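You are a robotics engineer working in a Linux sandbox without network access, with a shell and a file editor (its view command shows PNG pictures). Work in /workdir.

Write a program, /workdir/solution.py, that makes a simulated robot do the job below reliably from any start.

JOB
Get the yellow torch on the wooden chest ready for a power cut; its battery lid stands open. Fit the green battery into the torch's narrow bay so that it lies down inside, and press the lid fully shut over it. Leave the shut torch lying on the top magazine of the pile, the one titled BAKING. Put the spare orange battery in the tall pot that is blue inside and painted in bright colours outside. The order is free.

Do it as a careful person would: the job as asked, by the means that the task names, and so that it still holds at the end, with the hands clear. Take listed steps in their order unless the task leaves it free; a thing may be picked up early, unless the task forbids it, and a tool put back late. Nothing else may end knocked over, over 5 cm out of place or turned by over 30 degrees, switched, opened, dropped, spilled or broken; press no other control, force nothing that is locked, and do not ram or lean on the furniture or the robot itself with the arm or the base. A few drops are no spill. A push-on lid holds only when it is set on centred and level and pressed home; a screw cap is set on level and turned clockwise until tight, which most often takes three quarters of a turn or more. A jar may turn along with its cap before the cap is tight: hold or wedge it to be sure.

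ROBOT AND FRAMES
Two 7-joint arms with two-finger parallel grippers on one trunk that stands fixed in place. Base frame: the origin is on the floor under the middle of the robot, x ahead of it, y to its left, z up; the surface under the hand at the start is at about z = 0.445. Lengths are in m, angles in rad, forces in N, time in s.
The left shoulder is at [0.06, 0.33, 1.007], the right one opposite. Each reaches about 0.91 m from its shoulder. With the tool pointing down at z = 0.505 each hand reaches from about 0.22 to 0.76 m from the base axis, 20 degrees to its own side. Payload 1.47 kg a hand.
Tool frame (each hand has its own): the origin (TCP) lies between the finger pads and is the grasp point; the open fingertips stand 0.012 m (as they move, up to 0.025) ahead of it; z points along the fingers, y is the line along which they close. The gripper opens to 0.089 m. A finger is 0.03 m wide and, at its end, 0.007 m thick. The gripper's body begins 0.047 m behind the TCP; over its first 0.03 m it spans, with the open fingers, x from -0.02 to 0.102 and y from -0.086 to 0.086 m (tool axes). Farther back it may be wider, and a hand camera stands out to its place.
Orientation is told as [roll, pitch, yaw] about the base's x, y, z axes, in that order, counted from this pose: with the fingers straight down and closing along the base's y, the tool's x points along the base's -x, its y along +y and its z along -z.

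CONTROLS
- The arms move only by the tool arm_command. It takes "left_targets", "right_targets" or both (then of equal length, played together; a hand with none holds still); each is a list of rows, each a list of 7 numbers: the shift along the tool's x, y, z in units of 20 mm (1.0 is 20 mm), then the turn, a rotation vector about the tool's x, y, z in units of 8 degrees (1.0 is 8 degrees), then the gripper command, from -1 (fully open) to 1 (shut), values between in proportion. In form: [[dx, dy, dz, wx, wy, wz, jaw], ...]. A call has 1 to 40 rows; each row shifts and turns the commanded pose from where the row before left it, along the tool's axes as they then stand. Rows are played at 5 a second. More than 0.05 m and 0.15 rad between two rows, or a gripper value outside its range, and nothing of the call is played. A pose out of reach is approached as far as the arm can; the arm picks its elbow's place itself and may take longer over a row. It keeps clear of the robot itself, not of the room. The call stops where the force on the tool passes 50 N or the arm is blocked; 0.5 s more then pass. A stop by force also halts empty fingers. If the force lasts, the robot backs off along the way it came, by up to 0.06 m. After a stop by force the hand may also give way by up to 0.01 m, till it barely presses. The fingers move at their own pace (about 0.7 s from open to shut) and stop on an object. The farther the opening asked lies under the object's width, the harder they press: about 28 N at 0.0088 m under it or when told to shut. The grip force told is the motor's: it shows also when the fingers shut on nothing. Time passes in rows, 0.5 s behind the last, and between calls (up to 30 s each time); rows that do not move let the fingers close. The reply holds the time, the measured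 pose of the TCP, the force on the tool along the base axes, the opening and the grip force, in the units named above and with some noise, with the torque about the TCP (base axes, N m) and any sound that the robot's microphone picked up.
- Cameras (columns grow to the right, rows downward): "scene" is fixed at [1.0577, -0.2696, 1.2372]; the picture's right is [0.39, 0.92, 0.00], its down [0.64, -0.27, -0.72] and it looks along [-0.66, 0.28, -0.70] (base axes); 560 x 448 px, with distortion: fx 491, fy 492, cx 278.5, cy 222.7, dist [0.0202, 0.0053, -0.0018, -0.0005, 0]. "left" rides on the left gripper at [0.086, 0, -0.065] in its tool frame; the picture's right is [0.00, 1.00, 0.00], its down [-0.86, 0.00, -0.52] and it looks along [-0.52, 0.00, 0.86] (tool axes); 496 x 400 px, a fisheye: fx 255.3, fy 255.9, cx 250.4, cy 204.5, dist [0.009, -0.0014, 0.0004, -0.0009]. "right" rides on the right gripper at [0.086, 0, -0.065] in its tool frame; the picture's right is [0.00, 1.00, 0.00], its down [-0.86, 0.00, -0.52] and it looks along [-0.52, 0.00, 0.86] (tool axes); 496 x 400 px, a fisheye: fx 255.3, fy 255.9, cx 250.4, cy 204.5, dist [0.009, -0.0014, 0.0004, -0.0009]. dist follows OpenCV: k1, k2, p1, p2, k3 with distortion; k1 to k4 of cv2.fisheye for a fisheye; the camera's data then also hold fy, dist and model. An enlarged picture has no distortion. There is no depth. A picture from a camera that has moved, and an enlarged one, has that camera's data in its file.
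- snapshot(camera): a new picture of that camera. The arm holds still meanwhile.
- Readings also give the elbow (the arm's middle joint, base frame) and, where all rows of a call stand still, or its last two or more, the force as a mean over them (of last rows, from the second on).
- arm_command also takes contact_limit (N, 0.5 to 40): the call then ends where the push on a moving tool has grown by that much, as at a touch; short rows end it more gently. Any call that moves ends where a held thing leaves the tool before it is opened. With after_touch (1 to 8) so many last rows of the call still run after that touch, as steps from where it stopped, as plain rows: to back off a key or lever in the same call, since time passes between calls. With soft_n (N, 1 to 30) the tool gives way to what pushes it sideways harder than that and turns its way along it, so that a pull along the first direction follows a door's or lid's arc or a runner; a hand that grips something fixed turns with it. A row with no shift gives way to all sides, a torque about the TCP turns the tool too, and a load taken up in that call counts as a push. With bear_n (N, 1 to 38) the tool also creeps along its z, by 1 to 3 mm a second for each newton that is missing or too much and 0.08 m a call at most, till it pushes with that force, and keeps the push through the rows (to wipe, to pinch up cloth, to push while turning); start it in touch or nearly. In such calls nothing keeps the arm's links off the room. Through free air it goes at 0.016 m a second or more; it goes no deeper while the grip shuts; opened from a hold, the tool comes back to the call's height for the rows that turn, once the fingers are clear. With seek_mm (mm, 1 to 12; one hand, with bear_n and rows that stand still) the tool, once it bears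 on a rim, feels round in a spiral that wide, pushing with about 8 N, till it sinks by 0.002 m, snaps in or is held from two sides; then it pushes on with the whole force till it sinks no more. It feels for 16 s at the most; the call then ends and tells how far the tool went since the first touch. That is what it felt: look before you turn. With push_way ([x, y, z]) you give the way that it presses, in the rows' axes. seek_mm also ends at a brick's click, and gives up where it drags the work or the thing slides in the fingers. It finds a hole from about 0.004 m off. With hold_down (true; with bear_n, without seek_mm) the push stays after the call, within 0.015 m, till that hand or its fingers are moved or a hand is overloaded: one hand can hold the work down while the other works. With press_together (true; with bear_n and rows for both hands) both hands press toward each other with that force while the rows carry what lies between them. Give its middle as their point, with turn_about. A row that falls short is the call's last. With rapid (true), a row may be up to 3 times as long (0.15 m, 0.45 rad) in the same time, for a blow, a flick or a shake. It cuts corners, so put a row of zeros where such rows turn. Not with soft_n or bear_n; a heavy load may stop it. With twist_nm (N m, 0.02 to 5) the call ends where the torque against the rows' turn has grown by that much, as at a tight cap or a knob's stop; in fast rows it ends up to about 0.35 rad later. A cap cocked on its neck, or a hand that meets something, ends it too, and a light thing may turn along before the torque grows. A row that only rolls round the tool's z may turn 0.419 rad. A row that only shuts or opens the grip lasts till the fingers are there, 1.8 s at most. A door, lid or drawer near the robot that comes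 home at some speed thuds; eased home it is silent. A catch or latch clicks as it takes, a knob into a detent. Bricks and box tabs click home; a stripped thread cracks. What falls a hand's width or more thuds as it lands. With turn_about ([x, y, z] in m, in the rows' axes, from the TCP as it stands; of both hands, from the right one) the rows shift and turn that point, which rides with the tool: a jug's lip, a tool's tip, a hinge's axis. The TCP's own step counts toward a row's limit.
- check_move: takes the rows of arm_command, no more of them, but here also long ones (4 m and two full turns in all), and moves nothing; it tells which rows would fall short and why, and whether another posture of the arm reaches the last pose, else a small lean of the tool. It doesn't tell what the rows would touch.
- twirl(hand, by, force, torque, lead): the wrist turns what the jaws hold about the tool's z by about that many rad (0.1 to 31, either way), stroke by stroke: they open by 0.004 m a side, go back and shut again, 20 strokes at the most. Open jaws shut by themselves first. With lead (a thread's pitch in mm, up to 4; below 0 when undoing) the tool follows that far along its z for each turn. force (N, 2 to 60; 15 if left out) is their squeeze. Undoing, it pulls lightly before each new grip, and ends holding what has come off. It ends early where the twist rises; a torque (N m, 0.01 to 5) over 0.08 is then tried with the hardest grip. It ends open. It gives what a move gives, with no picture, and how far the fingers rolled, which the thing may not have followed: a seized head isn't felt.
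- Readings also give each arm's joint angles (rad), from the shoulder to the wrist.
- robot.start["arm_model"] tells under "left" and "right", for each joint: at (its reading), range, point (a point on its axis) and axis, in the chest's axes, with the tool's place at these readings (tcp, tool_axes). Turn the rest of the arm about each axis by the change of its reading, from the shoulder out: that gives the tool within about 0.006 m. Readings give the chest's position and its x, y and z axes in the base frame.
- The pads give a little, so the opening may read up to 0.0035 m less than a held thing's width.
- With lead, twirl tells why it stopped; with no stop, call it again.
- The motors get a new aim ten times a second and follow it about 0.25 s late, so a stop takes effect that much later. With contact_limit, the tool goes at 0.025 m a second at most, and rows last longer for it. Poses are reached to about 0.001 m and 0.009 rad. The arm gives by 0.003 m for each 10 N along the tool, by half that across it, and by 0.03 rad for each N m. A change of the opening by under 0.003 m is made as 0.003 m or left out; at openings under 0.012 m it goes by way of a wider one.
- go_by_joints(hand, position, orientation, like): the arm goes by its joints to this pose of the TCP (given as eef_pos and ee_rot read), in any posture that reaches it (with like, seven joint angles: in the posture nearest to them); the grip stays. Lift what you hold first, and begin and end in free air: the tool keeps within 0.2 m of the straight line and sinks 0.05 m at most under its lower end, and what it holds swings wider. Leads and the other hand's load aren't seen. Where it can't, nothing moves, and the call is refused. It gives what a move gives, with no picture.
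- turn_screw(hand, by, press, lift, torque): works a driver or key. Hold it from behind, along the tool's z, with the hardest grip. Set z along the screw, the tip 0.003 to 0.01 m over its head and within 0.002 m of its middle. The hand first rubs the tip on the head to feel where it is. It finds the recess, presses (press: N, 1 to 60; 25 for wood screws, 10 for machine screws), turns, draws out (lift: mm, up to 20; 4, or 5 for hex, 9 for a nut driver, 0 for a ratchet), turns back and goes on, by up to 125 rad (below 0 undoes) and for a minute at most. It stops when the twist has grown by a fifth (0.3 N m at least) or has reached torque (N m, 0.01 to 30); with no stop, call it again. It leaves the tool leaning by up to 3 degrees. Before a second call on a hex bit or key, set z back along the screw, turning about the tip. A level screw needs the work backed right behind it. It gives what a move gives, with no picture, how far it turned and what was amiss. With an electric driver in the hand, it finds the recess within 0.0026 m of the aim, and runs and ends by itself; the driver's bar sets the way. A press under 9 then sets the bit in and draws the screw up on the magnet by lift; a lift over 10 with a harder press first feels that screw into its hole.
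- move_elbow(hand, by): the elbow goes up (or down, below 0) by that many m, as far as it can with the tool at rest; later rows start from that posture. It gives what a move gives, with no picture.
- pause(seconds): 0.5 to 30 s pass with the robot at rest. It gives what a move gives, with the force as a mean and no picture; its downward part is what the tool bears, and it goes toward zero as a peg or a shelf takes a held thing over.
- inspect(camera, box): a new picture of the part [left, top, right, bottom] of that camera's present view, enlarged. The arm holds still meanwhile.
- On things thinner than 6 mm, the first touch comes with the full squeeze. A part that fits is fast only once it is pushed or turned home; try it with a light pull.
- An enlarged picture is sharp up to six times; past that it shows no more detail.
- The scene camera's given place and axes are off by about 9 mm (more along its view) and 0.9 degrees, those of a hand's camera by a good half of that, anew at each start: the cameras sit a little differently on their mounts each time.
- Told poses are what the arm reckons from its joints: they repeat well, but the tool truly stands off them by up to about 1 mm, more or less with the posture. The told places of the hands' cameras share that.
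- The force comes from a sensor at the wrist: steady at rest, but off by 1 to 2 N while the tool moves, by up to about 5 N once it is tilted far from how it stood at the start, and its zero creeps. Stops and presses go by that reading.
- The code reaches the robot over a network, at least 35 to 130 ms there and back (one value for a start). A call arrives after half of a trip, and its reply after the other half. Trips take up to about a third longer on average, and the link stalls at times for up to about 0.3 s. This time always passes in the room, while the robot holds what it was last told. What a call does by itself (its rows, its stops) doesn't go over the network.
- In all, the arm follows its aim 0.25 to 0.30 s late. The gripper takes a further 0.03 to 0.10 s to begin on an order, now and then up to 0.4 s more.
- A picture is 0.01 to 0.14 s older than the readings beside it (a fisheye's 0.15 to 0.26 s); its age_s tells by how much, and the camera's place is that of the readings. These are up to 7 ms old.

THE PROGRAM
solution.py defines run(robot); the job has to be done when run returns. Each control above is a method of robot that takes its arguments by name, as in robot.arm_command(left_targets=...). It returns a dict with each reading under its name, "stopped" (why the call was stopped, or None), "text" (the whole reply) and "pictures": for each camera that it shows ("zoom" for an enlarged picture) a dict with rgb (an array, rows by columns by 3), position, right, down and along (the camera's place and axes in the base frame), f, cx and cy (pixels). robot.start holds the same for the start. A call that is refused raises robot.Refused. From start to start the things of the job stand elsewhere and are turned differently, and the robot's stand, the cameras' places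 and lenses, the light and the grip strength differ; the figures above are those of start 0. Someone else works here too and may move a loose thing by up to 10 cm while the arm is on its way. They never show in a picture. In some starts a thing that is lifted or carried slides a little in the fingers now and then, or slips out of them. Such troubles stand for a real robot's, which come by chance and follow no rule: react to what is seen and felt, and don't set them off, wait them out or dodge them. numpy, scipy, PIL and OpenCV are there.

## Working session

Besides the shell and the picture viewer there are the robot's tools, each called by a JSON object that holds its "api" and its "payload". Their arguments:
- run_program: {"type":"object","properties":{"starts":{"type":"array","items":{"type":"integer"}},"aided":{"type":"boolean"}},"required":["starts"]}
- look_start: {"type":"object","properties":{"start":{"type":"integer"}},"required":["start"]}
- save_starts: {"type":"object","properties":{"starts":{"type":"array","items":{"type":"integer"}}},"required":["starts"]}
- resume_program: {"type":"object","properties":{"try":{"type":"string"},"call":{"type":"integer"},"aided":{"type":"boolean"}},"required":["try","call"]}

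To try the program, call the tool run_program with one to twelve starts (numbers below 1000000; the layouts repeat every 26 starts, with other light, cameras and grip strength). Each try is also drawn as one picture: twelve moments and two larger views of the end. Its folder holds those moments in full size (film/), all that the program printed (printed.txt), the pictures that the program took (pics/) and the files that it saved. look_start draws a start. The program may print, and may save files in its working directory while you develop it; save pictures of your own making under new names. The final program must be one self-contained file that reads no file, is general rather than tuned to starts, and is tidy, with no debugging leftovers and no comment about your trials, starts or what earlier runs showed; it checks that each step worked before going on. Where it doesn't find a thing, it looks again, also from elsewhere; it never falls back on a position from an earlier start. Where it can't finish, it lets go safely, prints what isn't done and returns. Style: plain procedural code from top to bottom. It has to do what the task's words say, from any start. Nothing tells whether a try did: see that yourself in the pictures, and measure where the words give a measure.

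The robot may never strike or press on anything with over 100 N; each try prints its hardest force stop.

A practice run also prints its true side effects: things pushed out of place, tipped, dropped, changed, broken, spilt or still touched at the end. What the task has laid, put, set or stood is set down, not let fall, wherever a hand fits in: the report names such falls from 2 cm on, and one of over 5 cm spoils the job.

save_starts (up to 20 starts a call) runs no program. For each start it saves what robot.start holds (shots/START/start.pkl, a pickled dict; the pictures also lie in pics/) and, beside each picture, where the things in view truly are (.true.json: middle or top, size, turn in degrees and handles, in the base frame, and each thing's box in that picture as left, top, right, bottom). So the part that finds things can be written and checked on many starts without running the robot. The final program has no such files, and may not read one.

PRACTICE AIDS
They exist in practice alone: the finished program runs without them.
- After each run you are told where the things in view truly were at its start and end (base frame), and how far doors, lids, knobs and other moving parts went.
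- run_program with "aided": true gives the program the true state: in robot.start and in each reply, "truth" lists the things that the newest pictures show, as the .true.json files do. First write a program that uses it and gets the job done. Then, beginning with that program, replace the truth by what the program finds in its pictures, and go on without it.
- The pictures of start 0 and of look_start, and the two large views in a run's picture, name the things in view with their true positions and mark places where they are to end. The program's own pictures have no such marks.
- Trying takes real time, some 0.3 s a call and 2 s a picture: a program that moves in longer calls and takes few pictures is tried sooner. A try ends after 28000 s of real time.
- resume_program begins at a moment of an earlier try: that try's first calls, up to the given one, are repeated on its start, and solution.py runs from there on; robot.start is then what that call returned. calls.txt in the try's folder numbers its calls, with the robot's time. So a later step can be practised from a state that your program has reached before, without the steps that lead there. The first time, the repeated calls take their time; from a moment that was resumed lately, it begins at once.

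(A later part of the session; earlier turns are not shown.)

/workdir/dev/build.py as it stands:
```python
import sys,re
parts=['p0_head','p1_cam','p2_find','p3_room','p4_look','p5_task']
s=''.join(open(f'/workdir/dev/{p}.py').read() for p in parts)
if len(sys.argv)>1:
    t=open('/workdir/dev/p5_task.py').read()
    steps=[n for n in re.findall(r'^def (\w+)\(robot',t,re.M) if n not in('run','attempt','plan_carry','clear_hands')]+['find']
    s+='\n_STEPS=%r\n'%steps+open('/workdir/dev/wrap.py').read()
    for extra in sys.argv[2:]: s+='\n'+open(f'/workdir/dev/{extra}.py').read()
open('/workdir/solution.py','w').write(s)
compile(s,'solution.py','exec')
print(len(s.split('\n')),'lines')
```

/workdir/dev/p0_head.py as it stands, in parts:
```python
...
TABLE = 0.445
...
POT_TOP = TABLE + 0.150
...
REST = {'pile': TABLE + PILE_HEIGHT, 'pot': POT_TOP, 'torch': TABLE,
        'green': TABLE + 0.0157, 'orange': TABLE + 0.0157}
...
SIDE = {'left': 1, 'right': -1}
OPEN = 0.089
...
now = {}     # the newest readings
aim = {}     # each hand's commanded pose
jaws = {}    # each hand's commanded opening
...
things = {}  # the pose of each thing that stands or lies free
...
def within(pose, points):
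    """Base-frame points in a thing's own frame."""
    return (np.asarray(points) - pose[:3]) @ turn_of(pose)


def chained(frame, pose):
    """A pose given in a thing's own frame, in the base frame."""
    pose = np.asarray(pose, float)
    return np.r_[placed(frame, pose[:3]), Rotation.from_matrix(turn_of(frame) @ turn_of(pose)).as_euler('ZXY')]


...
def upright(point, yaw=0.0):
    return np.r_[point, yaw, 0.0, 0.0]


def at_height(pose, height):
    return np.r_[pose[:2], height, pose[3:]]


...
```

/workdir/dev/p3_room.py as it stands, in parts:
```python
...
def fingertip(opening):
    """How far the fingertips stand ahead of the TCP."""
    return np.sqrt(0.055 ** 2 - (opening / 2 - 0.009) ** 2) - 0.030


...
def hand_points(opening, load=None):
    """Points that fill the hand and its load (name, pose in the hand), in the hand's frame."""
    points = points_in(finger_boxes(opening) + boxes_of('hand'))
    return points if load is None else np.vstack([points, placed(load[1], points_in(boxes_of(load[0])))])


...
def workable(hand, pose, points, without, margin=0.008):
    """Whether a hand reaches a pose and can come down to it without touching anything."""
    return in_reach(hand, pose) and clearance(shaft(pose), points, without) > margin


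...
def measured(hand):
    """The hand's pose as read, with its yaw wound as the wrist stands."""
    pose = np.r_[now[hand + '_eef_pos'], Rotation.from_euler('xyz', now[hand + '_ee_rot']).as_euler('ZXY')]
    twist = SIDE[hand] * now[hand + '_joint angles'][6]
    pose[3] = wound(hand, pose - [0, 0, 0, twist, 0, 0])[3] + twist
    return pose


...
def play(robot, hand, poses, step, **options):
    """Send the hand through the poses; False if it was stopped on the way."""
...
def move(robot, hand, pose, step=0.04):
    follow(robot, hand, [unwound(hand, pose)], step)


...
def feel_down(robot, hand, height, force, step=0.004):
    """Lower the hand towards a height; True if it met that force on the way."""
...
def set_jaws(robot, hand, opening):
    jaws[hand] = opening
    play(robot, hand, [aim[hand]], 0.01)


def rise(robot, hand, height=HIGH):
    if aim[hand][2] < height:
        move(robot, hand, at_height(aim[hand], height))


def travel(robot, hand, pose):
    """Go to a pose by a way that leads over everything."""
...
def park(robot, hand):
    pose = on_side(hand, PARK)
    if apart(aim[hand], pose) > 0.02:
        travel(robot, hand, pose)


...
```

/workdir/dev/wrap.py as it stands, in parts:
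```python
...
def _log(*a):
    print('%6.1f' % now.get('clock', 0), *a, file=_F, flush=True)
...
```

{"api": "run_program", "payload": {"starts": [0,5,6,12], "aided": true}}

```text
start 0: the program ran to its end; ended at 195 s after 153 calls; force stops 0; side effects: none; picture: runs/011_start0/film.png
truly, at the start (base frame, m): rechargeable battery middle [0.69, -0.061, 0.461], turned -134.0 degrees; battery bay of the torch top [0.489, 0.041, 0.45], turned -114.0 degrees; battery lid of the torch middle [0.534, 0.021, 0.532], turned to 100.0 degrees (shut 0.0, open 100.0); torch middle [0.471, 0.049, 0.473], turned -114.0 degrees; magazine middle [0.519, 0.294, 0.479], turned 91.0 degrees; rechargeable battery middle [0.596, -0.106, 0.461], turned 64.0 degrees; painted pot middle [0.458, -0.235, 0.52], turned 95.0 degrees; magazine middle [0.519, 0.289, 0.471], turned 98.0 degrees; magazine middle [0.519, 0.287, 0.464], turned 90.0 degrees; magazine middle [0.519, 0.294, 0.456], turned 96.0 degrees; torch switch middle [0.436, 0.065, 0.51], turned to -0.0 degrees (shut 0.0, open 50.0); magazine middle [0.519, 0.29, 0.449], turned 94.0 degrees; chest lid middle [0.54, 0.24, 0.428], turned to -0.0 degrees (shut 0.0, open 98.0)
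truly, at the end (base frame, m): rechargeable battery middle [0.713, 0.004, 0.461], turned -136.0 degrees; battery bay of the torch top [0.489, 0.041, 0.45], turned -114.0 degrees; battery lid of the torch middle [0.534, 0.021, 0.532], turned to 100.0 degrees (shut 0.0, open 100.0); torch middle [0.471, 0.049, 0.473], turned -114.0 degrees; magazine middle [0.519, 0.294, 0.479], turned 91.0 degrees; rechargeable battery middle [0.605, -0.07, 0.461], turned 67.0 degrees; painted pot middle [0.458, -0.235, 0.52], turned 95.0 degrees; torch switch middle [0.436, 0.065, 0.51], turned to -0.0 degrees (shut 0.0, open 50.0); chest lid middle [0.54, 0.24, 0.428], turned to -0.0 degrees (shut 0.0, open 98.0); magazine middle [0.519, 0.287, 0.464], turned 90.0 degrees; magazine middle [0.519, 0.289, 0.471], turned 98.0 degrees; magazine middle [0.519, 0.29, 0.449], turned 94.0 degrees; magazine middle [0.519, 0.294, 0.456], turned 96.0 degrees; tv remote power key middle [0.416, 0.55, 0.466], slid to -0.0 (shut 0.0, open 0.002); tv remote channel up key middle [0.452, 0.55, 0.466], slid to -0.0 (shut 0.0, open 0.002); tv remote mute key middle [0.486, 0.55, 0.466], slid to -0.0 (shut 0.0, open 0.002)
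truly, parts that move: battery lid of the torch turns from 0 (shut) to 100 (open) degrees: 100 at the start, 100 to 100 on the way, 100 at the end; torch switch turns from 0 (shut) to 50 (open) degrees: -0 at the start, -0 to -0 on the way, -0 at the end; chest lid turns from 0 (shut) to 98 (open) degrees: -0 at the start, -0 to -0 on the way, -0 at the end; tv remote power key slides from 0 (shut) to 2 (open) mm: -0 at the start, -0 to -0 on the way, -0 at the end; tv remote channel up key slides from 0 (shut) to 2 (open) mm: -0 at the start, -0 to -0 on the way, -0 at the end; tv remote mute key slides from 0 (shut) to 2 (open) mm: -0 at the start, -0 to -0 on the way, -0 at the end; disc player remote play key slides from 0 (shut) to 2 (open) mm: -0 at the start, -0 to -0 on the way, -0 at the end; disc player remote stop key slides from 0 (shut) to 2 (open) mm: -0 at the start, -0 to -0 on the way, -0 at the end

start 5: the program ran to its end; ended at 191 s after 151 calls; force stops 0; side effects: none; picture: runs/011_start5/film.png
truly, at the start (base frame, m): rechargeable battery middle [0.674, -0.307, 0.461], turned -60.0 degrees; battery bay of the torch top [0.534, -0.086, 0.45], turned -74.0 degrees; battery lid of the torch middle [0.581, -0.072, 0.532], turned to 100.0 degrees (shut 0.0, open 100.0); torch middle [0.514, -0.091, 0.473], turned -74.0 degrees; magazine middle [0.545, 0.194, 0.479], turned 91.0 degrees; rechargeable battery middle [0.516, -0.243, 0.461], turned 115.0 degrees; painted pot middle [0.313, -0.183, 0.52], turned 151.0 degrees; torch switch middle [0.477, -0.101, 0.51], turned to -0.0 degrees (shut 0.0, open 50.0); magazine middle [0.545, 0.189, 0.471], turned 98.0 degrees
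truly, at the end (base frame, m): rechargeable battery middle [0.717, -0.383, 0.461], turned -60.0 degrees; battery bay of the torch top [0.534, -0.086, 0.45], turned -74.0 degrees; battery lid of the torch middle [0.581, -0.072, 0.532], turned to 100.0 degrees (shut 0.0, open 100.0); torch middle [0.514, -0.091, 0.473], turned -74.0 degrees; magazine middle [0.545, 0.194, 0.479], turned 91.0 degrees; rechargeable battery middle [0.516, -0.238, 0.461], turned 110.0 degrees; painted pot middle [0.313, -0.183, 0.52], turned 151.0 degrees; torch switch middle [0.477, -0.101, 0.51], turned to -0.0 degrees (shut 0.0, open 50.0); tv remote power key middle [0.442, 0.45, 0.466], slid to -0.0 (shut 0.0, open 0.002); tv remote channel up key middle [0.478, 0.45, 0.466], slid to -0.0 (shut 0.0, open 0.002); chest lid middle [0.49, 0.14, 0.428], turned to -0.0 degrees (shut 0.0, open 98.0); disc player remote play key middle [0.462, 0.54, 0.466], slid to -0.0 (shut 0.0, open 0.002); tv remote mute key middle [0.512, 0.45, 0.466], slid to -0.0 (shut 0.0, open 0.002); disc player remote stop key middle [0.498, 0.54, 0.466], slid to -0.0 (shut 0.0, open 0.002); disc player remote eject key middle [0.532, 0.54, 0.466], slid to -0.0 (shut 0.0, open 0.002); tv remote middle [0.53, 0.45, 0.455], turned 90.0 degrees
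truly, parts that move: battery lid of the torch turns from 0 (shut) to 100 (open) degrees: 100 at the start, 100 to 100 on the way, 100 at the end; torch switch turns from 0 (shut) to 50 (open) degrees: -0 at the start, -0 to -0 on the way, -0 at the end; tv remote power key slides from 0 (shut) to 2 (open) mm: -0 at the start, -0 to -0 on the way, -0 at the end; tv remote channel up key slides from 0 (shut) to 2 (open) mm: -0 at the start, -0 to -0 on the way, -0 at the end; disc player remote play key slides from 0 (shut) to 2 (open) mm: -0 at the start, -0 to -0 on the way, -0 at the end; tv remote mute key slides from 0 (shut) to 2 (open) mm: -0 at the start, -0 to -0 on the way, -0 at the end; disc player remote stop key slides from 0 (shut) to 2 (open) mm: -0 at the start, -0 to -0 on the way, -0 at the end; disc player remote eject key slides from 0 (shut) to 2 (open) mm: -0 at the start, -0 to -0 on the way, -0 at the end

start 6: the program ran to its end; ended at 196 s after 147 calls; force stops 0; side effects: none; picture: runs/011_start6/film.png
truly, at the start (base frame, m): rechargeable battery middle [0.541, -0.237, 0.461], turned 82.0 degrees; battery bay of the torch top [0.386, 0.003, 0.45], turned -121.0 degrees; battery lid of the torch middle [0.428, -0.022, 0.532], turned to 100.0 degrees (shut 0.0, open 100.0); torch middle [0.369, 0.013, 0.473], turned -121.0 degrees; magazine middle [0.477, 0.244, 0.479], turned 91.0 degrees; rechargeable battery middle [0.512, -0.103, 0.461], turned 23.0 degrees; painted pot middle [0.335, -0.163, 0.52], turned 121.0 degrees; magazine middle [0.477, 0.239, 0.471], turned 98.0 degrees; magazine middle [0.477, 0.237, 0.464], turned 90.0 degrees
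truly, at the end (base frame, m): rechargeable battery middle [0.547, -0.131, 0.461], turned 83.0 degrees; battery bay of the torch top [0.386, 0.003, 0.45], turned -121.0 degrees; battery lid of the torch middle [0.428, -0.022, 0.532], turned to 100.0 degrees (shut 0.0, open 100.0); torch middle [0.369, 0.013, 0.473], turned -121.0 degrees; magazine middle [0.477, 0.244, 0.479], turned 91.0 degrees; rechargeable battery middle [0.432, -0.143, 0.461], turned -154.0 degrees; painted pot middle [0.335, -0.163, 0.52], turned 121.0 degrees; torch switch middle [0.335, 0.033, 0.51], turned to -0.0 degrees (shut 0.0, open 50.0); tv remote channel up key middle [0.41, 0.5, 0.466], slid to -0.0 (shut 0.0, open 0.002); tv remote power key middle [0.374, 0.5, 0.466], slid to -0.0 (shut 0.0, open 0.002); tv remote mute key middle [0.444, 0.5, 0.466], slid to -0.0 (shut 0.0, open 0.002); tv remote middle [0.462, 0.5, 0.455], turned 90.0 degrees; disc player remote play key middle [0.394, 0.59, 0.466], slid to -0.0 (shut 0.0, open 0.002); disc player remote stop key middle [0.43, 0.59, 0.466], slid to -0.0 (shut 0.0, open 0.002); disc player remote eject key middle [0.464, 0.59, 0.466], slid to -0.0 (shut 0.0, open 0.002); disc player remote middle [0.482, 0.59, 0.455], turned 90.0 degrees
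truly, parts that move: battery lid of the torch turns from 0 (shut) to 100 (open) degrees: 100 at the start, 100 to 100 on the way, 100 at the end; tv remote channel up key slides from 0 (shut) to 2 (open) mm: -0 at the start, -0 to -0 on the way, -0 at the end; tv remote power key slides from 0 (shut) to 2 (open) mm: -0 at the start, -0 to -0 on the way, -0 at the end; tv remote mute key slides from 0 (shut) to 2 (open) mm: -0 at the start, -0 to -0 on the way, -0 at the end; disc player remote play key slides from 0 (shut) to 2 (open) mm: -0 at the start, -0 to -0 on the way, -0 at the end; disc player remote stop key slides from 0 (shut) to 2 (open) mm: -0 at the start, -0 to -0 on the way, -0 at the end; disc player remote eject key slides from 0 (shut) to 2 (open) mm: -0 at the start, -0 to -0 on the way, -0 at the end; torch switch turns from 0 (shut) to 50 (open) degrees: -0 at the start, -0 to -0 on the way, -0 at the end

start 12: the program ran to its end; ended at 184 s after 152 calls; force stops 0; side effects: none; picture: runs/011_start12/film.png
truly, at the start (base frame, m): rechargeable battery middle [0.642, -0.12, 0.461], turned 137.0 degrees; battery bay of the torch top [0.531, 0.075, 0.45], turned 9.0 degrees; battery lid of the torch middle [0.523, 0.123, 0.532], turned to 100.0 degrees (shut 0.0, open 100.0); torch middle [0.534, 0.055, 0.473], turned 9.0 degrees; magazine middle [0.485, 0.358, 0.479], turned 91.0 degrees; rechargeable battery middle [0.47, -0.209, 0.461], turned -130.0 degrees; painted pot middle [0.38, -0.023, 0.52], turned -139.0 degrees; torch switch middle [0.54, 0.017, 0.51], turned to -0.0 degrees (shut 0.0, open 50.0); magazine middle [0.485, 0.353, 0.471], turned 98.0 degrees
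truly, at the end (base frame, m): rechargeable battery middle [0.639, -0.096, 0.461], turned -42.0 degrees; battery bay of the torch top [0.531, 0.075, 0.45], turned 9.0 degrees; battery lid of the torch middle [0.523, 0.123, 0.532], turned to 100.0 degrees (shut 0.0, open 100.0); torch middle [0.534, 0.055, 0.473], turned 9.0 degrees; magazine middle [0.485, 0.358, 0.479], turned 91.0 degrees; rechargeable battery middle [0.47, -0.209, 0.461], turned -130.0 degrees; painted pot middle [0.38, -0.023, 0.52], turned -139.0 degrees; torch switch middle [0.54, 0.017, 0.51], turned to -0.0 degrees (shut 0.0, open 50.0); magazine middle [0.485, 0.353, 0.471], turned 98.0 degrees; chest lid middle [0.54, 0.19, 0.428], turned to -0.0 degrees (shut 0.0, open 98.0); magazine middle [0.485, 0.351, 0.464], turned 90.0 degrees; tv remote channel up key middle [0.418, 0.614, 0.466], slid to -0.0 (shut 0.0, open 0.002); tv remote power key middle [0.382, 0.614, 0.466], slid to -0.0 (shut 0.0, open 0.002); magazine middle [0.485, 0.358, 0.456], turned 96.0 degrees; tv remote mute key middle [0.452, 0.614, 0.466], slid to -0.0 (shut 0.0, open 0.002); magazine middle [0.485, 0.354, 0.449], turned 94.0 degrees
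truly, parts that move: battery lid of the torch turns from 0 (shut) to 100 (open) degrees: 100 at the start, 100 to 100 on the way, 100 at the end; torch switch turns from 0 (shut) to 50 (open) degrees: -0 at the start, -0 to -0 on the way, -0 at the end; tv remote power key slides from 0 (shut) to 2 (open) mm: -0 at the start, -0 to -0 on the way, -0 at the end; tv remote channel up key slides from 0 (shut) to 2 (open) mm: -0 at the start, -0 to -0 on the way, -0 at the end; tv remote mute key slides from 0 (shut) to 2 (open) mm: -0 at the start, -0 to -0 on the way, -0 at the end; chest lid turns from 0 (shut) to 98 (open) degrees: -0 at the start, -0 to -0 on the way, -0 at the end; chest hasp turns from 0 (shut) to 150 (open) degrees: 0 at the start, 0 to 0 on the way, 0 at the end
```

```bash
cd /workdir && for s in 0 5 6 12; do echo == $s; cat runs/011_start$s/log.txt; done
```

```text
== 0
  22.1 0 fast roll 0 w0 0.0326 F 27.7 t1.5 w32.6 (0 -13) 0; t3.3 w32.6 (1 -12) 0; t5.1 w32.6 (1 -12) 0; OK
  40.7 1 slow roll 0 w0 0.0326 F 27.8 t1.4 w32.6 (-0 -12) 1; t6.3 w32.6 (-0 -11) 1; t11.1 w32.3 (-0 -12) 5; OK
  50.0 2 fast roll 0 w0 0.0326 F 22.9 t1.4 w32.6 (-1 -12) 0; LOST z 0.614 t 2.9 stopped in row 4 (ri
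  71.2 3 slow roll 0 w0 0.0326 F 27.7 t1.6 w32.6 (0 -14) 109; t6.6 w32.6 (0 -13) 109; t11.4 w32.6 (1 -13) 109; OK
  83.8 4 fast roll 0 w0 0.0326 F 28.1 t1.4 w32.6 (-0 -14) 109; t3.2 w32.6 (-0 -14) 113; t5.0 w32.3 (-0 -15) 117; OK
 102.4 5 slow roll 0 w0 0.0326 F 28.0 t1.4 w32.6 (-0 -14) 109; t6.2 w32.6 (1 -14) 109; t11.1 w32.6 (1 -14) 109; OK
 115.5 6 fast roll 0 w0 0.0326 F 27.6 t1.4 w32.6 (0 -15) 108; t3.2 w32.6 (0 -14) 108; t5.6 w32.6 (-0 -14) 108; OK
 130.7 7 slow roll 0 w0 0.0326 F 22.3 t1.4 w32.6 (1 -14) 110; t6.3 w32.6 (0 -14) 110; LOST z 0.588 t 8.7 stopped in row 10 (r
 139.5 8 fast roll 0 w0 0.0326 F 20.3 LOST z 0.500 t 1.6 stopped in row 4 (ri
 160.0 9 slow roll 0 w0 0.0326 F 27.7 t1.5 w32.6 (0 -13) 36; t6.4 w32.6 (0 -13) 36; t11.3 w32.6 (1 -14) 36; OK
 173.9 10 fast roll 0 w0 0.0326 F 27.7 t1.5 w32.6 (-1 -14) 36; t3.3 w32.6 (-1 -14) 36; t5.1 w32.6 (-1 -14) 36; OK
 192.5 11 slow roll 0 w0 0.0326 F 27.8 t1.4 w32.6 (1 -14) 36; t6.2 w32.6 (0 -14) 36; t11.2 w32.6 (1 -14) 32; OK
== 5
  26.4 0 fast roll 0 w0 0.0328 F 27.8 t1.4 w32.8 (-1 -13) 0; t3.1 w32.8 (0 -13) 0; t4.8 w32.8 (-1 -13) 0; OK
  44.7 1 slow roll 0 w0 0.0328 F 27.7 t1.4 w32.8 (-1 -13) 1; t6.2 w32.8 (-1 -13) 1; t11.1 w32.8 (-1 -14) 1; OK
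  52.0 2 fast roll 0 w0 0.0328 F 21.6 LOST z 0.502 t 2.0 stopped in row 4 (ri
  72.9 3 slow roll 0 w0 0.0328 F 27.8 t1.3 w32.8 (-0 -13) 0; t6.2 w32.8 (-1 -14) 0; t11.0 w32.8 (-1 -13) 0; OK
  85.0 4 fast roll 0 w0 0.0328 F 28.0 t1.6 w32.8 (1 -14) 0; t3.4 w32.8 (1 -14) 0; t5.0 w32.8 (1 -14) 0; OK
  98.7 5 slow roll 0 w0 0.0328 F 19.9 t1.4 w32.8 (0 -14) 0; t6.3 w32.8 (-0 -14) 0; LOST z 0.631 t 7.5 stopped in row 4 (ri
 112.9 6 fast roll 0 w0 0.0328 F 22.3 t1.3 w32.8 (0 -14) 0; LOST z 0.613 t 2.7 stopped in row 4 (ri
 126.3 7 slow roll 0 w0 0.0328 F 22.3 t1.3 w32.8 (-1 -13) 0; LOST z 0.660 t 6.3 stopped in row 21 (r
 139.5 8 fast roll 0 w0 0.0328 F 27.8 t1.3 w32.8 (-0 -13) 72; t3.1 w32.8 (-1 -13) 72; t4.9 w32.8 (-0 -14) 72; OK
 157.7 9 slow roll 0 w0 0.0328 F 28.1 t1.4 w32.8 (1 -13) 72; t6.2 w32.8 (0 -14) 72; t11.0 w32.8 (0 -13) 72; OK
 170.0 10 fast roll 0 w0 0.0328 F 28.0 t1.4 w32.8 (-1 -14) 72; t3.2 w32.8 (-1 -14) 72; t4.8 w32.8 (-0 -13) 72; OK
 188.1 11 slow roll 0 w0 0.0328 F 28.2 t1.3 w26.9 (0 -32) 70; t6.2 w26.9 (1 -32) 70; t11.0 w26.9 (0 -33) 70; OK
== 6
  31.8 0 fast roll 0 w0 0.0328 F 28.4 t1.4 w32.8 (0 -13) 0; t3.3 w32.8 (0 -14) 0; t5.3 w32.8 (0 -13) 0; OK
  50.6 1 slow roll 0 w0 0.0328 F 27.7 t1.4 w32.8 (-0 -13) 1; t6.5 w32.8 (-1 -13) 1; t11.4 w32.8 (0 -14) 5; OK
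  59.4 2 fast roll 0 w0 0.0328 F 21.6 t1.5 w32.8 (1 -39) 2; LOST z 0.523 t 2.4 stopped in row 1 (ri
  80.3 3 slow roll 0 w0 0.0328 F 27.3 t1.4 w32.8 (-3 -12) 1; t6.4 w32.8 (-2 -12) 1; t11.4 w32.8 (-3 -12) 1; OK
  93.0 4 fast roll 0 w0 0.0328 F 27.9 t1.5 w32.8 (0 -13) 2; t3.2 w32.8 (0 -13) 2; t5.1 w32.8 (1 -14) 2; OK
 112.4 5 slow roll 0 w0 0.0328 F 27.6 t1.5 w32.8 (0 -13) 2; t6.4 w32.8 (-0 -14) 2; t11.4 w32.8 (-0 -13) 2; OK
 125.4 6 fast roll 0 w0 0.0328 F 28.0 t1.4 w32.8 (1 -14) 2; t3.2 w32.8 (-1 -13) 2; t5.2 w32.8 (0 -15) 2; OK
 144.3 7 slow roll 0 w0 0.0328 F 28.2 t1.4 w32.8 (1 -14) 0; t6.4 w32.8 (1 -14) 0; t11.4 w32.8 (1 -14) 0; OK
 154.5 8 fast roll 0 w0 0.0328 F 20.3 t1.4 w32.8 (1 -14) 1; LOST z 0.661 t 3.3 stopped in row 5 (ri
 171.8 9 slow roll 0 w0 0.0328 F 22.9 t1.4 w32.8 (1 -12) 144; LOST z 0.632 t 5.6 stopped in row 18 (r
 182.1 10 fast roll 0 w0 0.0328 F 20.3 t1.4 w32.8 (0 -14) 177; LOST z 0.629 t 3.1 stopped in row 5 (ri
 192.8 11 slow roll 0 w0 0.0328 F 22.6 t1.4 w32.8 (-0 -12) 180; LOST z 0.544 t 3.4 stopped in row 6 (ri
== 12
  20.4 0 fast roll 0 w0 0.0327 F 27.7 t1.4 w32.7 (0 -14) 0; t3.2 w32.7 (-0 -14) 0; t5.1 w32.7 (0 -14) 0; OK
  29.0 1 slow roll 0 w0 0.0327 F 21.3 t1.4 w32.7 (-0 -14) 0; LOST z 0.532 t 2.7 stopped in row 5 (ri
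  43.1 2 fast roll 0 w0 0.0327 F 27.9 t1.4 w32.7 (-1 -13) 0; t3.2 w32.7 (-0 -13) 0; t4.9 w32.7 (1 -14) 0; OK
  61.6 3 slow roll 0 w0 0.0327 F 28.2 t1.4 w32.7 (0 -12) 0; t6.2 w32.7 (1 -13) 0; t11.1 w32.7 (1 -13) 0; OK
  76.8 4 fast roll 0 w0 0.0327 F 27.9 t2.0 w27.7 (1 -31) 0; t3.8 w27.7 (0 -30) 0; t5.6 w27.7 (1 -32) 0; OK
  95.9 5 slow roll 0 w0 0.0327 F 27.5 t1.5 w32.7 (0 -12) 0; t6.4 w32.7 (-0 -12) 0; t11.3 w32.7 (-0 -12) 0; OK
 105.1 6 fast roll 0 w0 0.0327 F 22.9 t1.5 w32.7 (-0 -14) 1; LOST z 0.658 t 3.1 stopped in row 5 (ri
 125.0 7 slow roll 0 w0 0.0327 F 28.6 t1.5 w32.7 (-0 -13) 72; t6.3 w32.7 (0 -14) 72; t11.2 w32.7 (0 -13) 72; OK
 137.4 8 fast roll 0 w0 0.0327 F 27.8 t1.4 w32.7 (-0 -14) 72; t3.2 w32.7 (-0 -14) 72; t5.1 w32.7 (0 -15) 72; OK
 156.0 9 slow roll 0 w0 0.0327 F 27.4 t1.6 w32.7 (0 -14) 72; t6.5 w32.7 (-1 -14) 72; t11.3 w32.7 (0 -13) 72; OK
 170.1 10 fast roll 0 w0 0.0327 F 28.2 t1.4 w32.7 (0 -13) 72; t3.0 w32.7 (-1 -11) 72; t4.9 w32.3 (-2 -32) 72; OK
 181.5 11 slow roll 0 w0 0.0327 F 22.1 t1.5 w32.7 (1 -14) 71; LOST z 0.592 t 4.4 stopped in row 13 (r
```

```bash
cd /workdir
cat > dev/x_lift2.py <<'EOF'
def run(robot):
    now.update(robot.start)
    for hand in SIDE: aim[hand], jaws[hand] = measured(hand), OPEN
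    h='right'; park(robot,'left')
    travel(robot,h,upright([0.55,-0.15,0.75],-0.3))
    def see(n):
        T=robot.snapshot(camera=h)['truth']
        for t in T:
            if t['name']=='painted pot': things['pot']=upright([*t['centre'][:2],POT_TOP])
            if t['name']=='torch': things['torch']=upright([*t['centre'][:2],TABLE],np.radians(t['yaw']+90))
        return [t for t in T if t['name']==n]
    last=None
    for k in range(30):
        kind=('deep','flats','ends')[k%3] if k<21 else 'torch'
        N='torch' if kind=='torch' else 'rechargeable battery'
        if k==21: rise(robot,h); travel(robot,h,upright([0.55,-0.1,0.75],-0.3))
        B=[b for b in see(N) if 0.44<b['centre'][2]<0.465 or (kind=='torch' and b['tilt']<3)]
        if last is not None: B.sort(key=lambda b:np.linalg.norm(np.subtract(b['centre'][:2],last)))
        got=None; W=0.08 if kind in('ends','torch') else 0.05
        for b in B:
            a=np.radians(b['yaw']+90); c=b['centre'][:2]
            for fl in (0,np.pi):
                if kind=='deep': p=upright([*c,TABLE+0.001+fingertip(.0326)],a+fl)
                if kind=='ends': p=upright([*c,TABLE+0.003+fingertip(.06)],a+fl+np.pi/2)
                if kind=='flats': p=chained(np.array([*c,REST['green'],a+fl,np.radians(15),0]),[0,0,fingertip(.032)-0.008,0,0,0])
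                if kind=='torch': p=chained(upright([*c,TABLE],a),[0.0,0,0.0315,fl,0,0])
                if got is None and workable(h,p,hand_points(W),['torch'] if kind=='torch' else []): got=p
            if got is not None: break
        if got is None: _log('none',kind); continue
        last=b['centre'][:2]; jaws[h]=W
        rise(robot,h); travel(robot,h,at_height(got,0.66)); 
        b2=min(see(N),key=lambda t:np.linalg.norm(np.subtract(t['centre'][:2],last)))
        if np.linalg.norm(np.subtract(b2['centre'][:2],last))>0.003: _log('MOVED high',last,b2['centre']); continue
        move(robot,h,at_height(got,0.56))
        if feel_down(robot,h,got[2],8): _log('touch',now['right_eef_pos'],[t['centre'] for t in see(N)]); rise(robot,h); continue
        set_jaws(robot,h,0.0)
        w0=now['right_opening']; t0=now['clock']; o=[]
        def st():
            robot.pause(seconds=0.5)
            bb=min(see(N),key=lambda b:np.linalg.norm(np.subtract(b['centre'],now['right_eef_pos'])))
            d=within(measured(h),bb['centre'])*1e3
            o.append('w%.1f (%.0f %.0f) %s;'%(now['right_opening']*1e3,d[0],d[2],bb['tilt']))
        up=at_height(aim[h],got[2]+0.055); lo=at_height(aim[h],got[2]+0.03)
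        ok=play(robot,h,[up],0.008)
        if ok: st(); ok=play(robot,h,[lo,up]*6,0.013)
        if ok: st(); ok=play(robot,h,[lo],0.008)
        if ok: feel_down(robot,h,got[2],5); ok=now['right_opening']>0.02
        _log(k,kind,'w0',w0,*o,'OK' if ok else 'LOST z %.3f t %.1f'%(now['right_eef_pos'][2],now['clock']-t0))
        set_jaws(robot,h,W); move(robot,h,at_height(aim[h],0.68))
        if not ok: _log('     now',[(t['centre'],t['yaw'],t['tilt']) for t in see(N) if np.linalg.norm(np.subtract(t['centre'][:2],last))<0.06],'was',b['centre'],b['yaw'])
EOF
python dev/build.py dev x_lift2
```

```text
1276 lines
```

{"api": "run_program", "payload": {"starts": [1,4,6,12], "aided": true}}

```text
start 1: the program ran to its end; ended at 773 s after 487 calls; force stops 0; side effects: none; picture: runs/012_start1/film.png
truly, at the start (base frame, m): rechargeable battery middle [0.639, -0.116, 0.461], turned 120.0 degrees; battery bay of the torch top [0.489, -0.032, 0.45], turned 95.0 degrees; battery lid of the torch middle [0.44, -0.036, 0.532], turned to 100.0 degrees (shut 0.0, open 100.0); torch middle [0.509, -0.03, 0.473], turned 95.0 degrees; magazine middle [0.435, 0.355, 0.479], turned 91.0 degrees; rechargeable battery middle [0.593, 0.103, 0.461], turned 110.0 degrees; painted pot middle [0.382, -0.243, 0.52], turned 37.0 degrees; torch switch middle [0.548, -0.026, 0.51], turned to -0.0 degrees (shut 0.0, open 50.0); chest lid middle [0.49, 0.19, 0.428], turned to -0.0 degrees (shut 0.0, open 98.0); magazine middle [0.435, 0.35, 0.471], turned 98.0 degrees; magazine middle [0.435, 0.348, 0.464], turned 90.0 degrees; magazine middle [0.435, 0.355, 0.456], turned 96.0 degrees; magazine middle [0.435, 0.351, 0.449], turned 94.0 degrees
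truly, at the end (base frame, m): rechargeable battery middle [0.586, -0.176, 0.461], turned -55.0 degrees; battery bay of the torch top [0.485, -0.034, 0.45], turned 92.0 degrees; battery lid of the torch middle [0.437, -0.035, 0.532], turned to 98.6 degrees (shut 0.0, open 100.0); torch middle [0.505, -0.033, 0.473], turned 92.0 degrees; magazine middle [0.435, 0.355, 0.479], turned 91.0 degrees; rechargeable battery middle [0.593, 0.103, 0.461], turned 110.0 degrees; painted pot middle [0.382, -0.243, 0.52], turned 37.0 degrees; torch switch middle [0.543, -0.032, 0.51], turned to -0.0 degrees (shut 0.0, open 50.0); chest lid middle [0.49, 0.19, 0.428], turned to -0.0 degrees (shut 0.0, open 98.0); magazine middle [0.435, 0.35, 0.471], turned 98.0 degrees; magazine middle [0.435, 0.348, 0.464], turned 90.0 degrees; magazine middle [0.435, 0.355, 0.456], turned 96.0 degrees; tv remote mute key middle [0.402, 0.611, 0.466], slid to -0.0 (shut 0.0, open 0.002); tv remote channel up key middle [0.368, 0.611, 0.466], slid to -0.0 (shut 0.0, open 0.002); magazine middle [0.435, 0.351, 0.449], turned 94.0 degrees; tv remote power key middle [0.332, 0.611, 0.466], slid to -0.0 (shut 0.0, open 0.002)
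truly, parts that move: battery lid of the torch turns from 0 (shut) to 100 (open) degrees: 100 at the start, 98.5 to 100 on the way, 98.6 at the end; torch switch turns from 0 (shut) to 50 (open) degrees: -0 at the start, -0 to -0 on the way, -0 at the end; chest lid turns from 0 (shut) to 98 (open) degrees: -0 at the start, -0 to -0 on the way, -0 at the end; tv remote mute key slides from 0 (shut) to 2 (open) mm: -0 at the start, -0 to -0 on the way, -0 at the end; tv remote channel up key slides from 0 (shut) to 2 (open) mm: -0 at the start, -0 to -0 on the way, -0 at the end; tv remote power key slides from 0 (shut) to 2 (open) mm: -0 at the start, -0 to -0 on the way, -0 at the end; chest hasp turns from 0 (shut) to 150 (open) degrees: 0 at the start, 0 to 0 on the way, 0 at the end; left chest handle turns from 0 (shut) to 90 (open) degrees: 0 at the start, 0 to 0 on the way, 0 at the end

start 4: the program ran to its end; ended at 878 s after 507 calls; force stops 0; side effects: none; picture: runs/012_start4/film.png
truly, at the start (base frame, m): rechargeable battery middle [0.582, -0.124, 0.461], turned -91.0 degrees; battery bay of the torch top [0.488, 0.015, 0.45], turned 139.0 degrees; battery lid of the torch middle [0.456, -0.022, 0.532], turned to 100.0 degrees (shut 0.0, open 100.0); torch middle [0.501, 0.03, 0.473], turned 139.0 degrees; magazine middle [0.524, 0.294, 0.479], turned 91.0 degrees; rechargeable battery middle [0.551, -0.204, 0.461], turned -31.0 degrees; painted pot middle [0.304, 0.046, 0.52], turned -88.0 degrees; magazine middle [0.524, 0.289, 0.471], turned 98.0 degrees; magazine middle [0.524, 0.287, 0.464], turned 90.0 degrees; magazine middle [0.524, 0.294, 0.456], turned 96.0 degrees; magazine middle [0.524, 0.29, 0.449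], turned 94.0 degrees; torch switch middle [0.526, 0.06, 0.51], turned to -0.0 degrees (shut 0.0, open 50.0); chest lid middle [0.49, 0.24, 0.428], turned to -0.0 degrees (shut 0.0, open 98.0)
truly, at the end (base frame, m): rechargeable battery middle [0.623, -0.092, 0.461], turned -89.0 degrees; battery bay of the torch top [0.488, 0.012, 0.45], turned 139.0 degrees; battery lid of the torch middle [0.456, -0.025, 0.532], turned to 100.0 degrees (shut 0.0, open 100.0); torch middle [0.501, 0.027, 0.473], turned 139.0 degrees; magazine middle [0.524, 0.294, 0.479], turned 91.0 degrees; rechargeable battery middle [0.551, -0.204, 0.461], turned -31.0 degrees; painted pot middle [0.304, 0.046, 0.52], turned -88.0 degrees; torch switch middle [0.526, 0.056, 0.51], turned to -0.0 degrees (shut 0.0, open 50.0); chest lid middle [0.49, 0.24, 0.428], turned to -0.0 degrees (shut 0.0, open 98.0); magazine middle [0.524, 0.289, 0.471], turned 98.0 degrees; magazine middle [0.524, 0.287, 0.464], turned 90.0 degrees; magazine middle [0.524, 0.294, 0.456], turned 96.0 degrees; magazine middle [0.524, 0.29, 0.449], turned 94.0 degrees; tv remote power key middle [0.421, 0.55, 0.466], slid to -0.0 (shut 0.0, open 0.002); tv remote channel up key middle [0.457, 0.55, 0.466], slid to -0.0 (shut 0.0, open 0.002); tv remote mute key middle [0.491, 0.55, 0.466], slid to -0.0 (shut 0.0, open 0.002)
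truly, parts that move: battery lid of the torch turns from 0 (shut) to 100 (open) degrees: 100 at the start, 100 to 100 on the way, 100 at the end; torch switch turns from 0 (shut) to 50 (open) degrees: -0 at the start, -0 to -0 on the way, -0 at the end; chest lid turns from 0 (shut) to 98 (open) degrees: -0 at the start, -0 to -0 on the way, -0 at the end; tv remote power key slides from 0 (shut) to 2 (open) mm: -0 at the start, -0 to -0 on the way, -0 at the end; tv remote channel up key slides from 0 (shut) to 2 (open) mm: -0 at the start, -0 to -0 on the way, -0 at the end; tv remote mute key slides from 0 (shut) to 2 (open) mm: -0 at the start, -0 to -0 on the way, -0 at the end; disc player remote play key slides from 0 (shut) to 2 (open) mm: -0 at the start, -0 to -0 on the way, -0 at the end; disc player remote stop key slides from 0 (shut) to 2 (open) mm: -0 at the start, -0 to -0 on the way, -0 at the end

start 6: the program ran to its end; ended at 821 s after 502 calls; force stops 0; side effects: none; picture: runs/012_start6/film.png
truly, at the start (base frame, m): rechargeable battery middle [0.541, -0.237, 0.461], turned 82.0 degrees; battery bay of the torch top [0.386, 0.003, 0.45], turned -121.0 degrees; battery lid of the torch middle [0.428, -0.022, 0.532], turned to 100.0 degrees (shut 0.0, open 100.0); torch middle [0.369, 0.013, 0.473], turned -121.0 degrees; magazine middle [0.477, 0.244, 0.479], turned 91.0 degrees; rechargeable battery middle [0.512, -0.103, 0.461], turned 23.0 degrees; painted pot middle [0.335, -0.163, 0.52], turned 121.0 degrees; magazine middle [0.477, 0.239, 0.471], turned 98.0 degrees; magazine middle [0.477, 0.237, 0.464], turned 90.0 degrees
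truly, at the end (base frame, m): rechargeable battery middle [0.54, -0.238, 0.461], turned 83.0 degrees; battery bay of the torch top [0.385, 0.005, 0.45], turned -121.0 degrees; battery lid of the torch middle [0.427, -0.02, 0.532], turned to 99.7 degrees (shut 0.0, open 100.0); torch middle [0.368, 0.015, 0.473], turned -121.0 degrees; magazine middle [0.477, 0.244, 0.479], turned 91.0 degrees; rechargeable battery middle [0.512, -0.103, 0.461], turned 23.0 degrees; painted pot middle [0.335, -0.163, 0.52], turned 121.0 degrees; torch switch middle [0.334, 0.035, 0.51], turned to -0.0 degrees (shut 0.0, open 50.0); magazine middle [0.477, 0.239, 0.471], turned 98.0 degrees; magazine middle [0.477, 0.237, 0.464], turned 90.0 degrees; chest lid middle [0.49, 0.19, 0.428], turned to -0.0 degrees (shut 0.0, open 98.0); magazine middle [0.477, 0.244, 0.456], turned 96.0 degrees; magazine middle [0.477, 0.24, 0.449], turned 94.0 degrees; tv remote channel up key middle [0.41, 0.5, 0.466], slid to -0.0 (shut 0.0, open 0.002); tv remote power key middle [0.374, 0.5, 0.466], slid to -0.0 (shut 0.0, open 0.002); tv remote mute key middle [0.444, 0.5, 0.466], slid to -0.0 (shut 0.0, open 0.002)
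truly, parts that move: battery lid of the torch turns from 0 (shut) to 100 (open) degrees: 100 at the start, 99.5 to 100 on the way, 99.7 at the end; tv remote channel up key slides from 0 (shut) to 2 (open) mm: -0 at the start, -0 to -0 on the way, -0 at the end; tv remote power key slides from 0 (shut) to 2 (open) mm: -0 at the start, -0 to -0 on the way, -0 at the end; tv remote mute key slides from 0 (shut) to 2 (open) mm: -0 at the start, -0 to -0 on the way, -0 at the end; disc player remote play key slides from 0 (shut) to 2 (open) mm: -0 at the start, -0 to -0 on the way, -0 at the end; disc player remote stop key slides from 0 (shut) to 2 (open) mm: -0 at the start, -0 to -0 on the way, -0 at the end; disc player remote eject key slides from 0 (shut) to 2 (open) mm: -0 at the start, -0 to -0 on the way, -0 at the end; torch switch turns from 0 (shut) to 50 (open) degrees: -0 at the start, -0 to -0 on the way, -0 at the end

start 12: the program ran to its end; ended at 821 s after 499 calls; force stops 0; side effects: none; picture: runs/012_start12/film.png
truly, at the start (base frame, m): rechargeable battery middle [0.642, -0.12, 0.461], turned 137.0 degrees; battery bay of the torch top [0.531, 0.075, 0.45], turned 9.0 degrees; battery lid of the torch middle [0.523, 0.123, 0.532], turned to 100.0 degrees (shut 0.0, open 100.0); torch middle [0.534, 0.055, 0.473], turned 9.0 degrees; magazine middle [0.485, 0.358, 0.479], turned 91.0 degrees; rechargeable battery middle [0.47, -0.209, 0.461], turned -130.0 degrees; painted pot middle [0.38, -0.023, 0.52], turned -139.0 degrees; torch switch middle [0.54, 0.017, 0.51], turned to -0.0 degrees (shut 0.0, open 50.0); magazine middle [0.485, 0.353, 0.471], turned 98.0 degrees
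truly, at the end (base frame, m): rechargeable battery middle [0.69, -0.169, 0.461], turned 136.0 degrees; battery bay of the torch top [0.531, 0.074, 0.45], turned 9.0 degrees; battery lid of the torch middle [0.524, 0.122, 0.532], turned to 100.0 degrees (shut 0.0, open 100.0); torch middle [0.534, 0.054, 0.473], turned 9.0 degrees; magazine middle [0.485, 0.358, 0.479], turned 91.0 degrees; rechargeable battery middle [0.481, -0.196, 0.461], turned -126.0 degrees; painted pot middle [0.38, -0.023, 0.52], turned -139.0 degrees; torch switch middle [0.54, 0.016, 0.51], turned to -0.0 degrees (shut 0.0, open 50.0); chest lid middle [0.54, 0.19, 0.428], turned to -0.0 degrees (shut 0.0, open 98.0); magazine middle [0.485, 0.353, 0.471], turned 98.0 degrees; magazine middle [0.485, 0.351, 0.464], turned 90.0 degrees; magazine middle [0.485, 0.358, 0.456], turned 96.0 degrees; magazine middle [0.485, 0.354, 0.449], turned 94.0 degrees; tv remote channel up key middle [0.418, 0.614, 0.466], slid to -0.0 (shut 0.0, open 0.002); tv remote power key middle [0.382, 0.614, 0.466], slid to -0.0 (shut 0.0, open 0.002); tv remote mute key middle [0.452, 0.614, 0.466], slid to -0.0 (shut 0.0, open 0.002)
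truly, parts that move: battery lid of the torch turns from 0 (shut) to 100 (open) degrees: 100 at the start, 100 to 100 on the way, 100 at the end; torch switch turns from 0 (shut) to 50 (open) degrees: -0 at the start, -0 to -0 on the way, -0 at the end; tv remote channel up key slides from 0 (shut) to 2 (open) mm: -0 at the start, -0 to -0 on the way, -0 at the end; tv remote power key slides from 0 (shut) to 2 (open) mm: -0 at the start, -0 to -0 on the way, -0 at the end; tv remote mute key slides from 0 (shut) to 2 (open) mm: -0 at the start, -0 to -0 on the way, -0 at the end; chest lid turns from 0 (shut) to 98 (open) degrees: -0 at the start, -0 to -0 on the way, -0 at the end; chest hasp turns from 0 (shut) to 150 (open) degrees: 0 at the start, 0 to 0 on the way, 0 at the end
```

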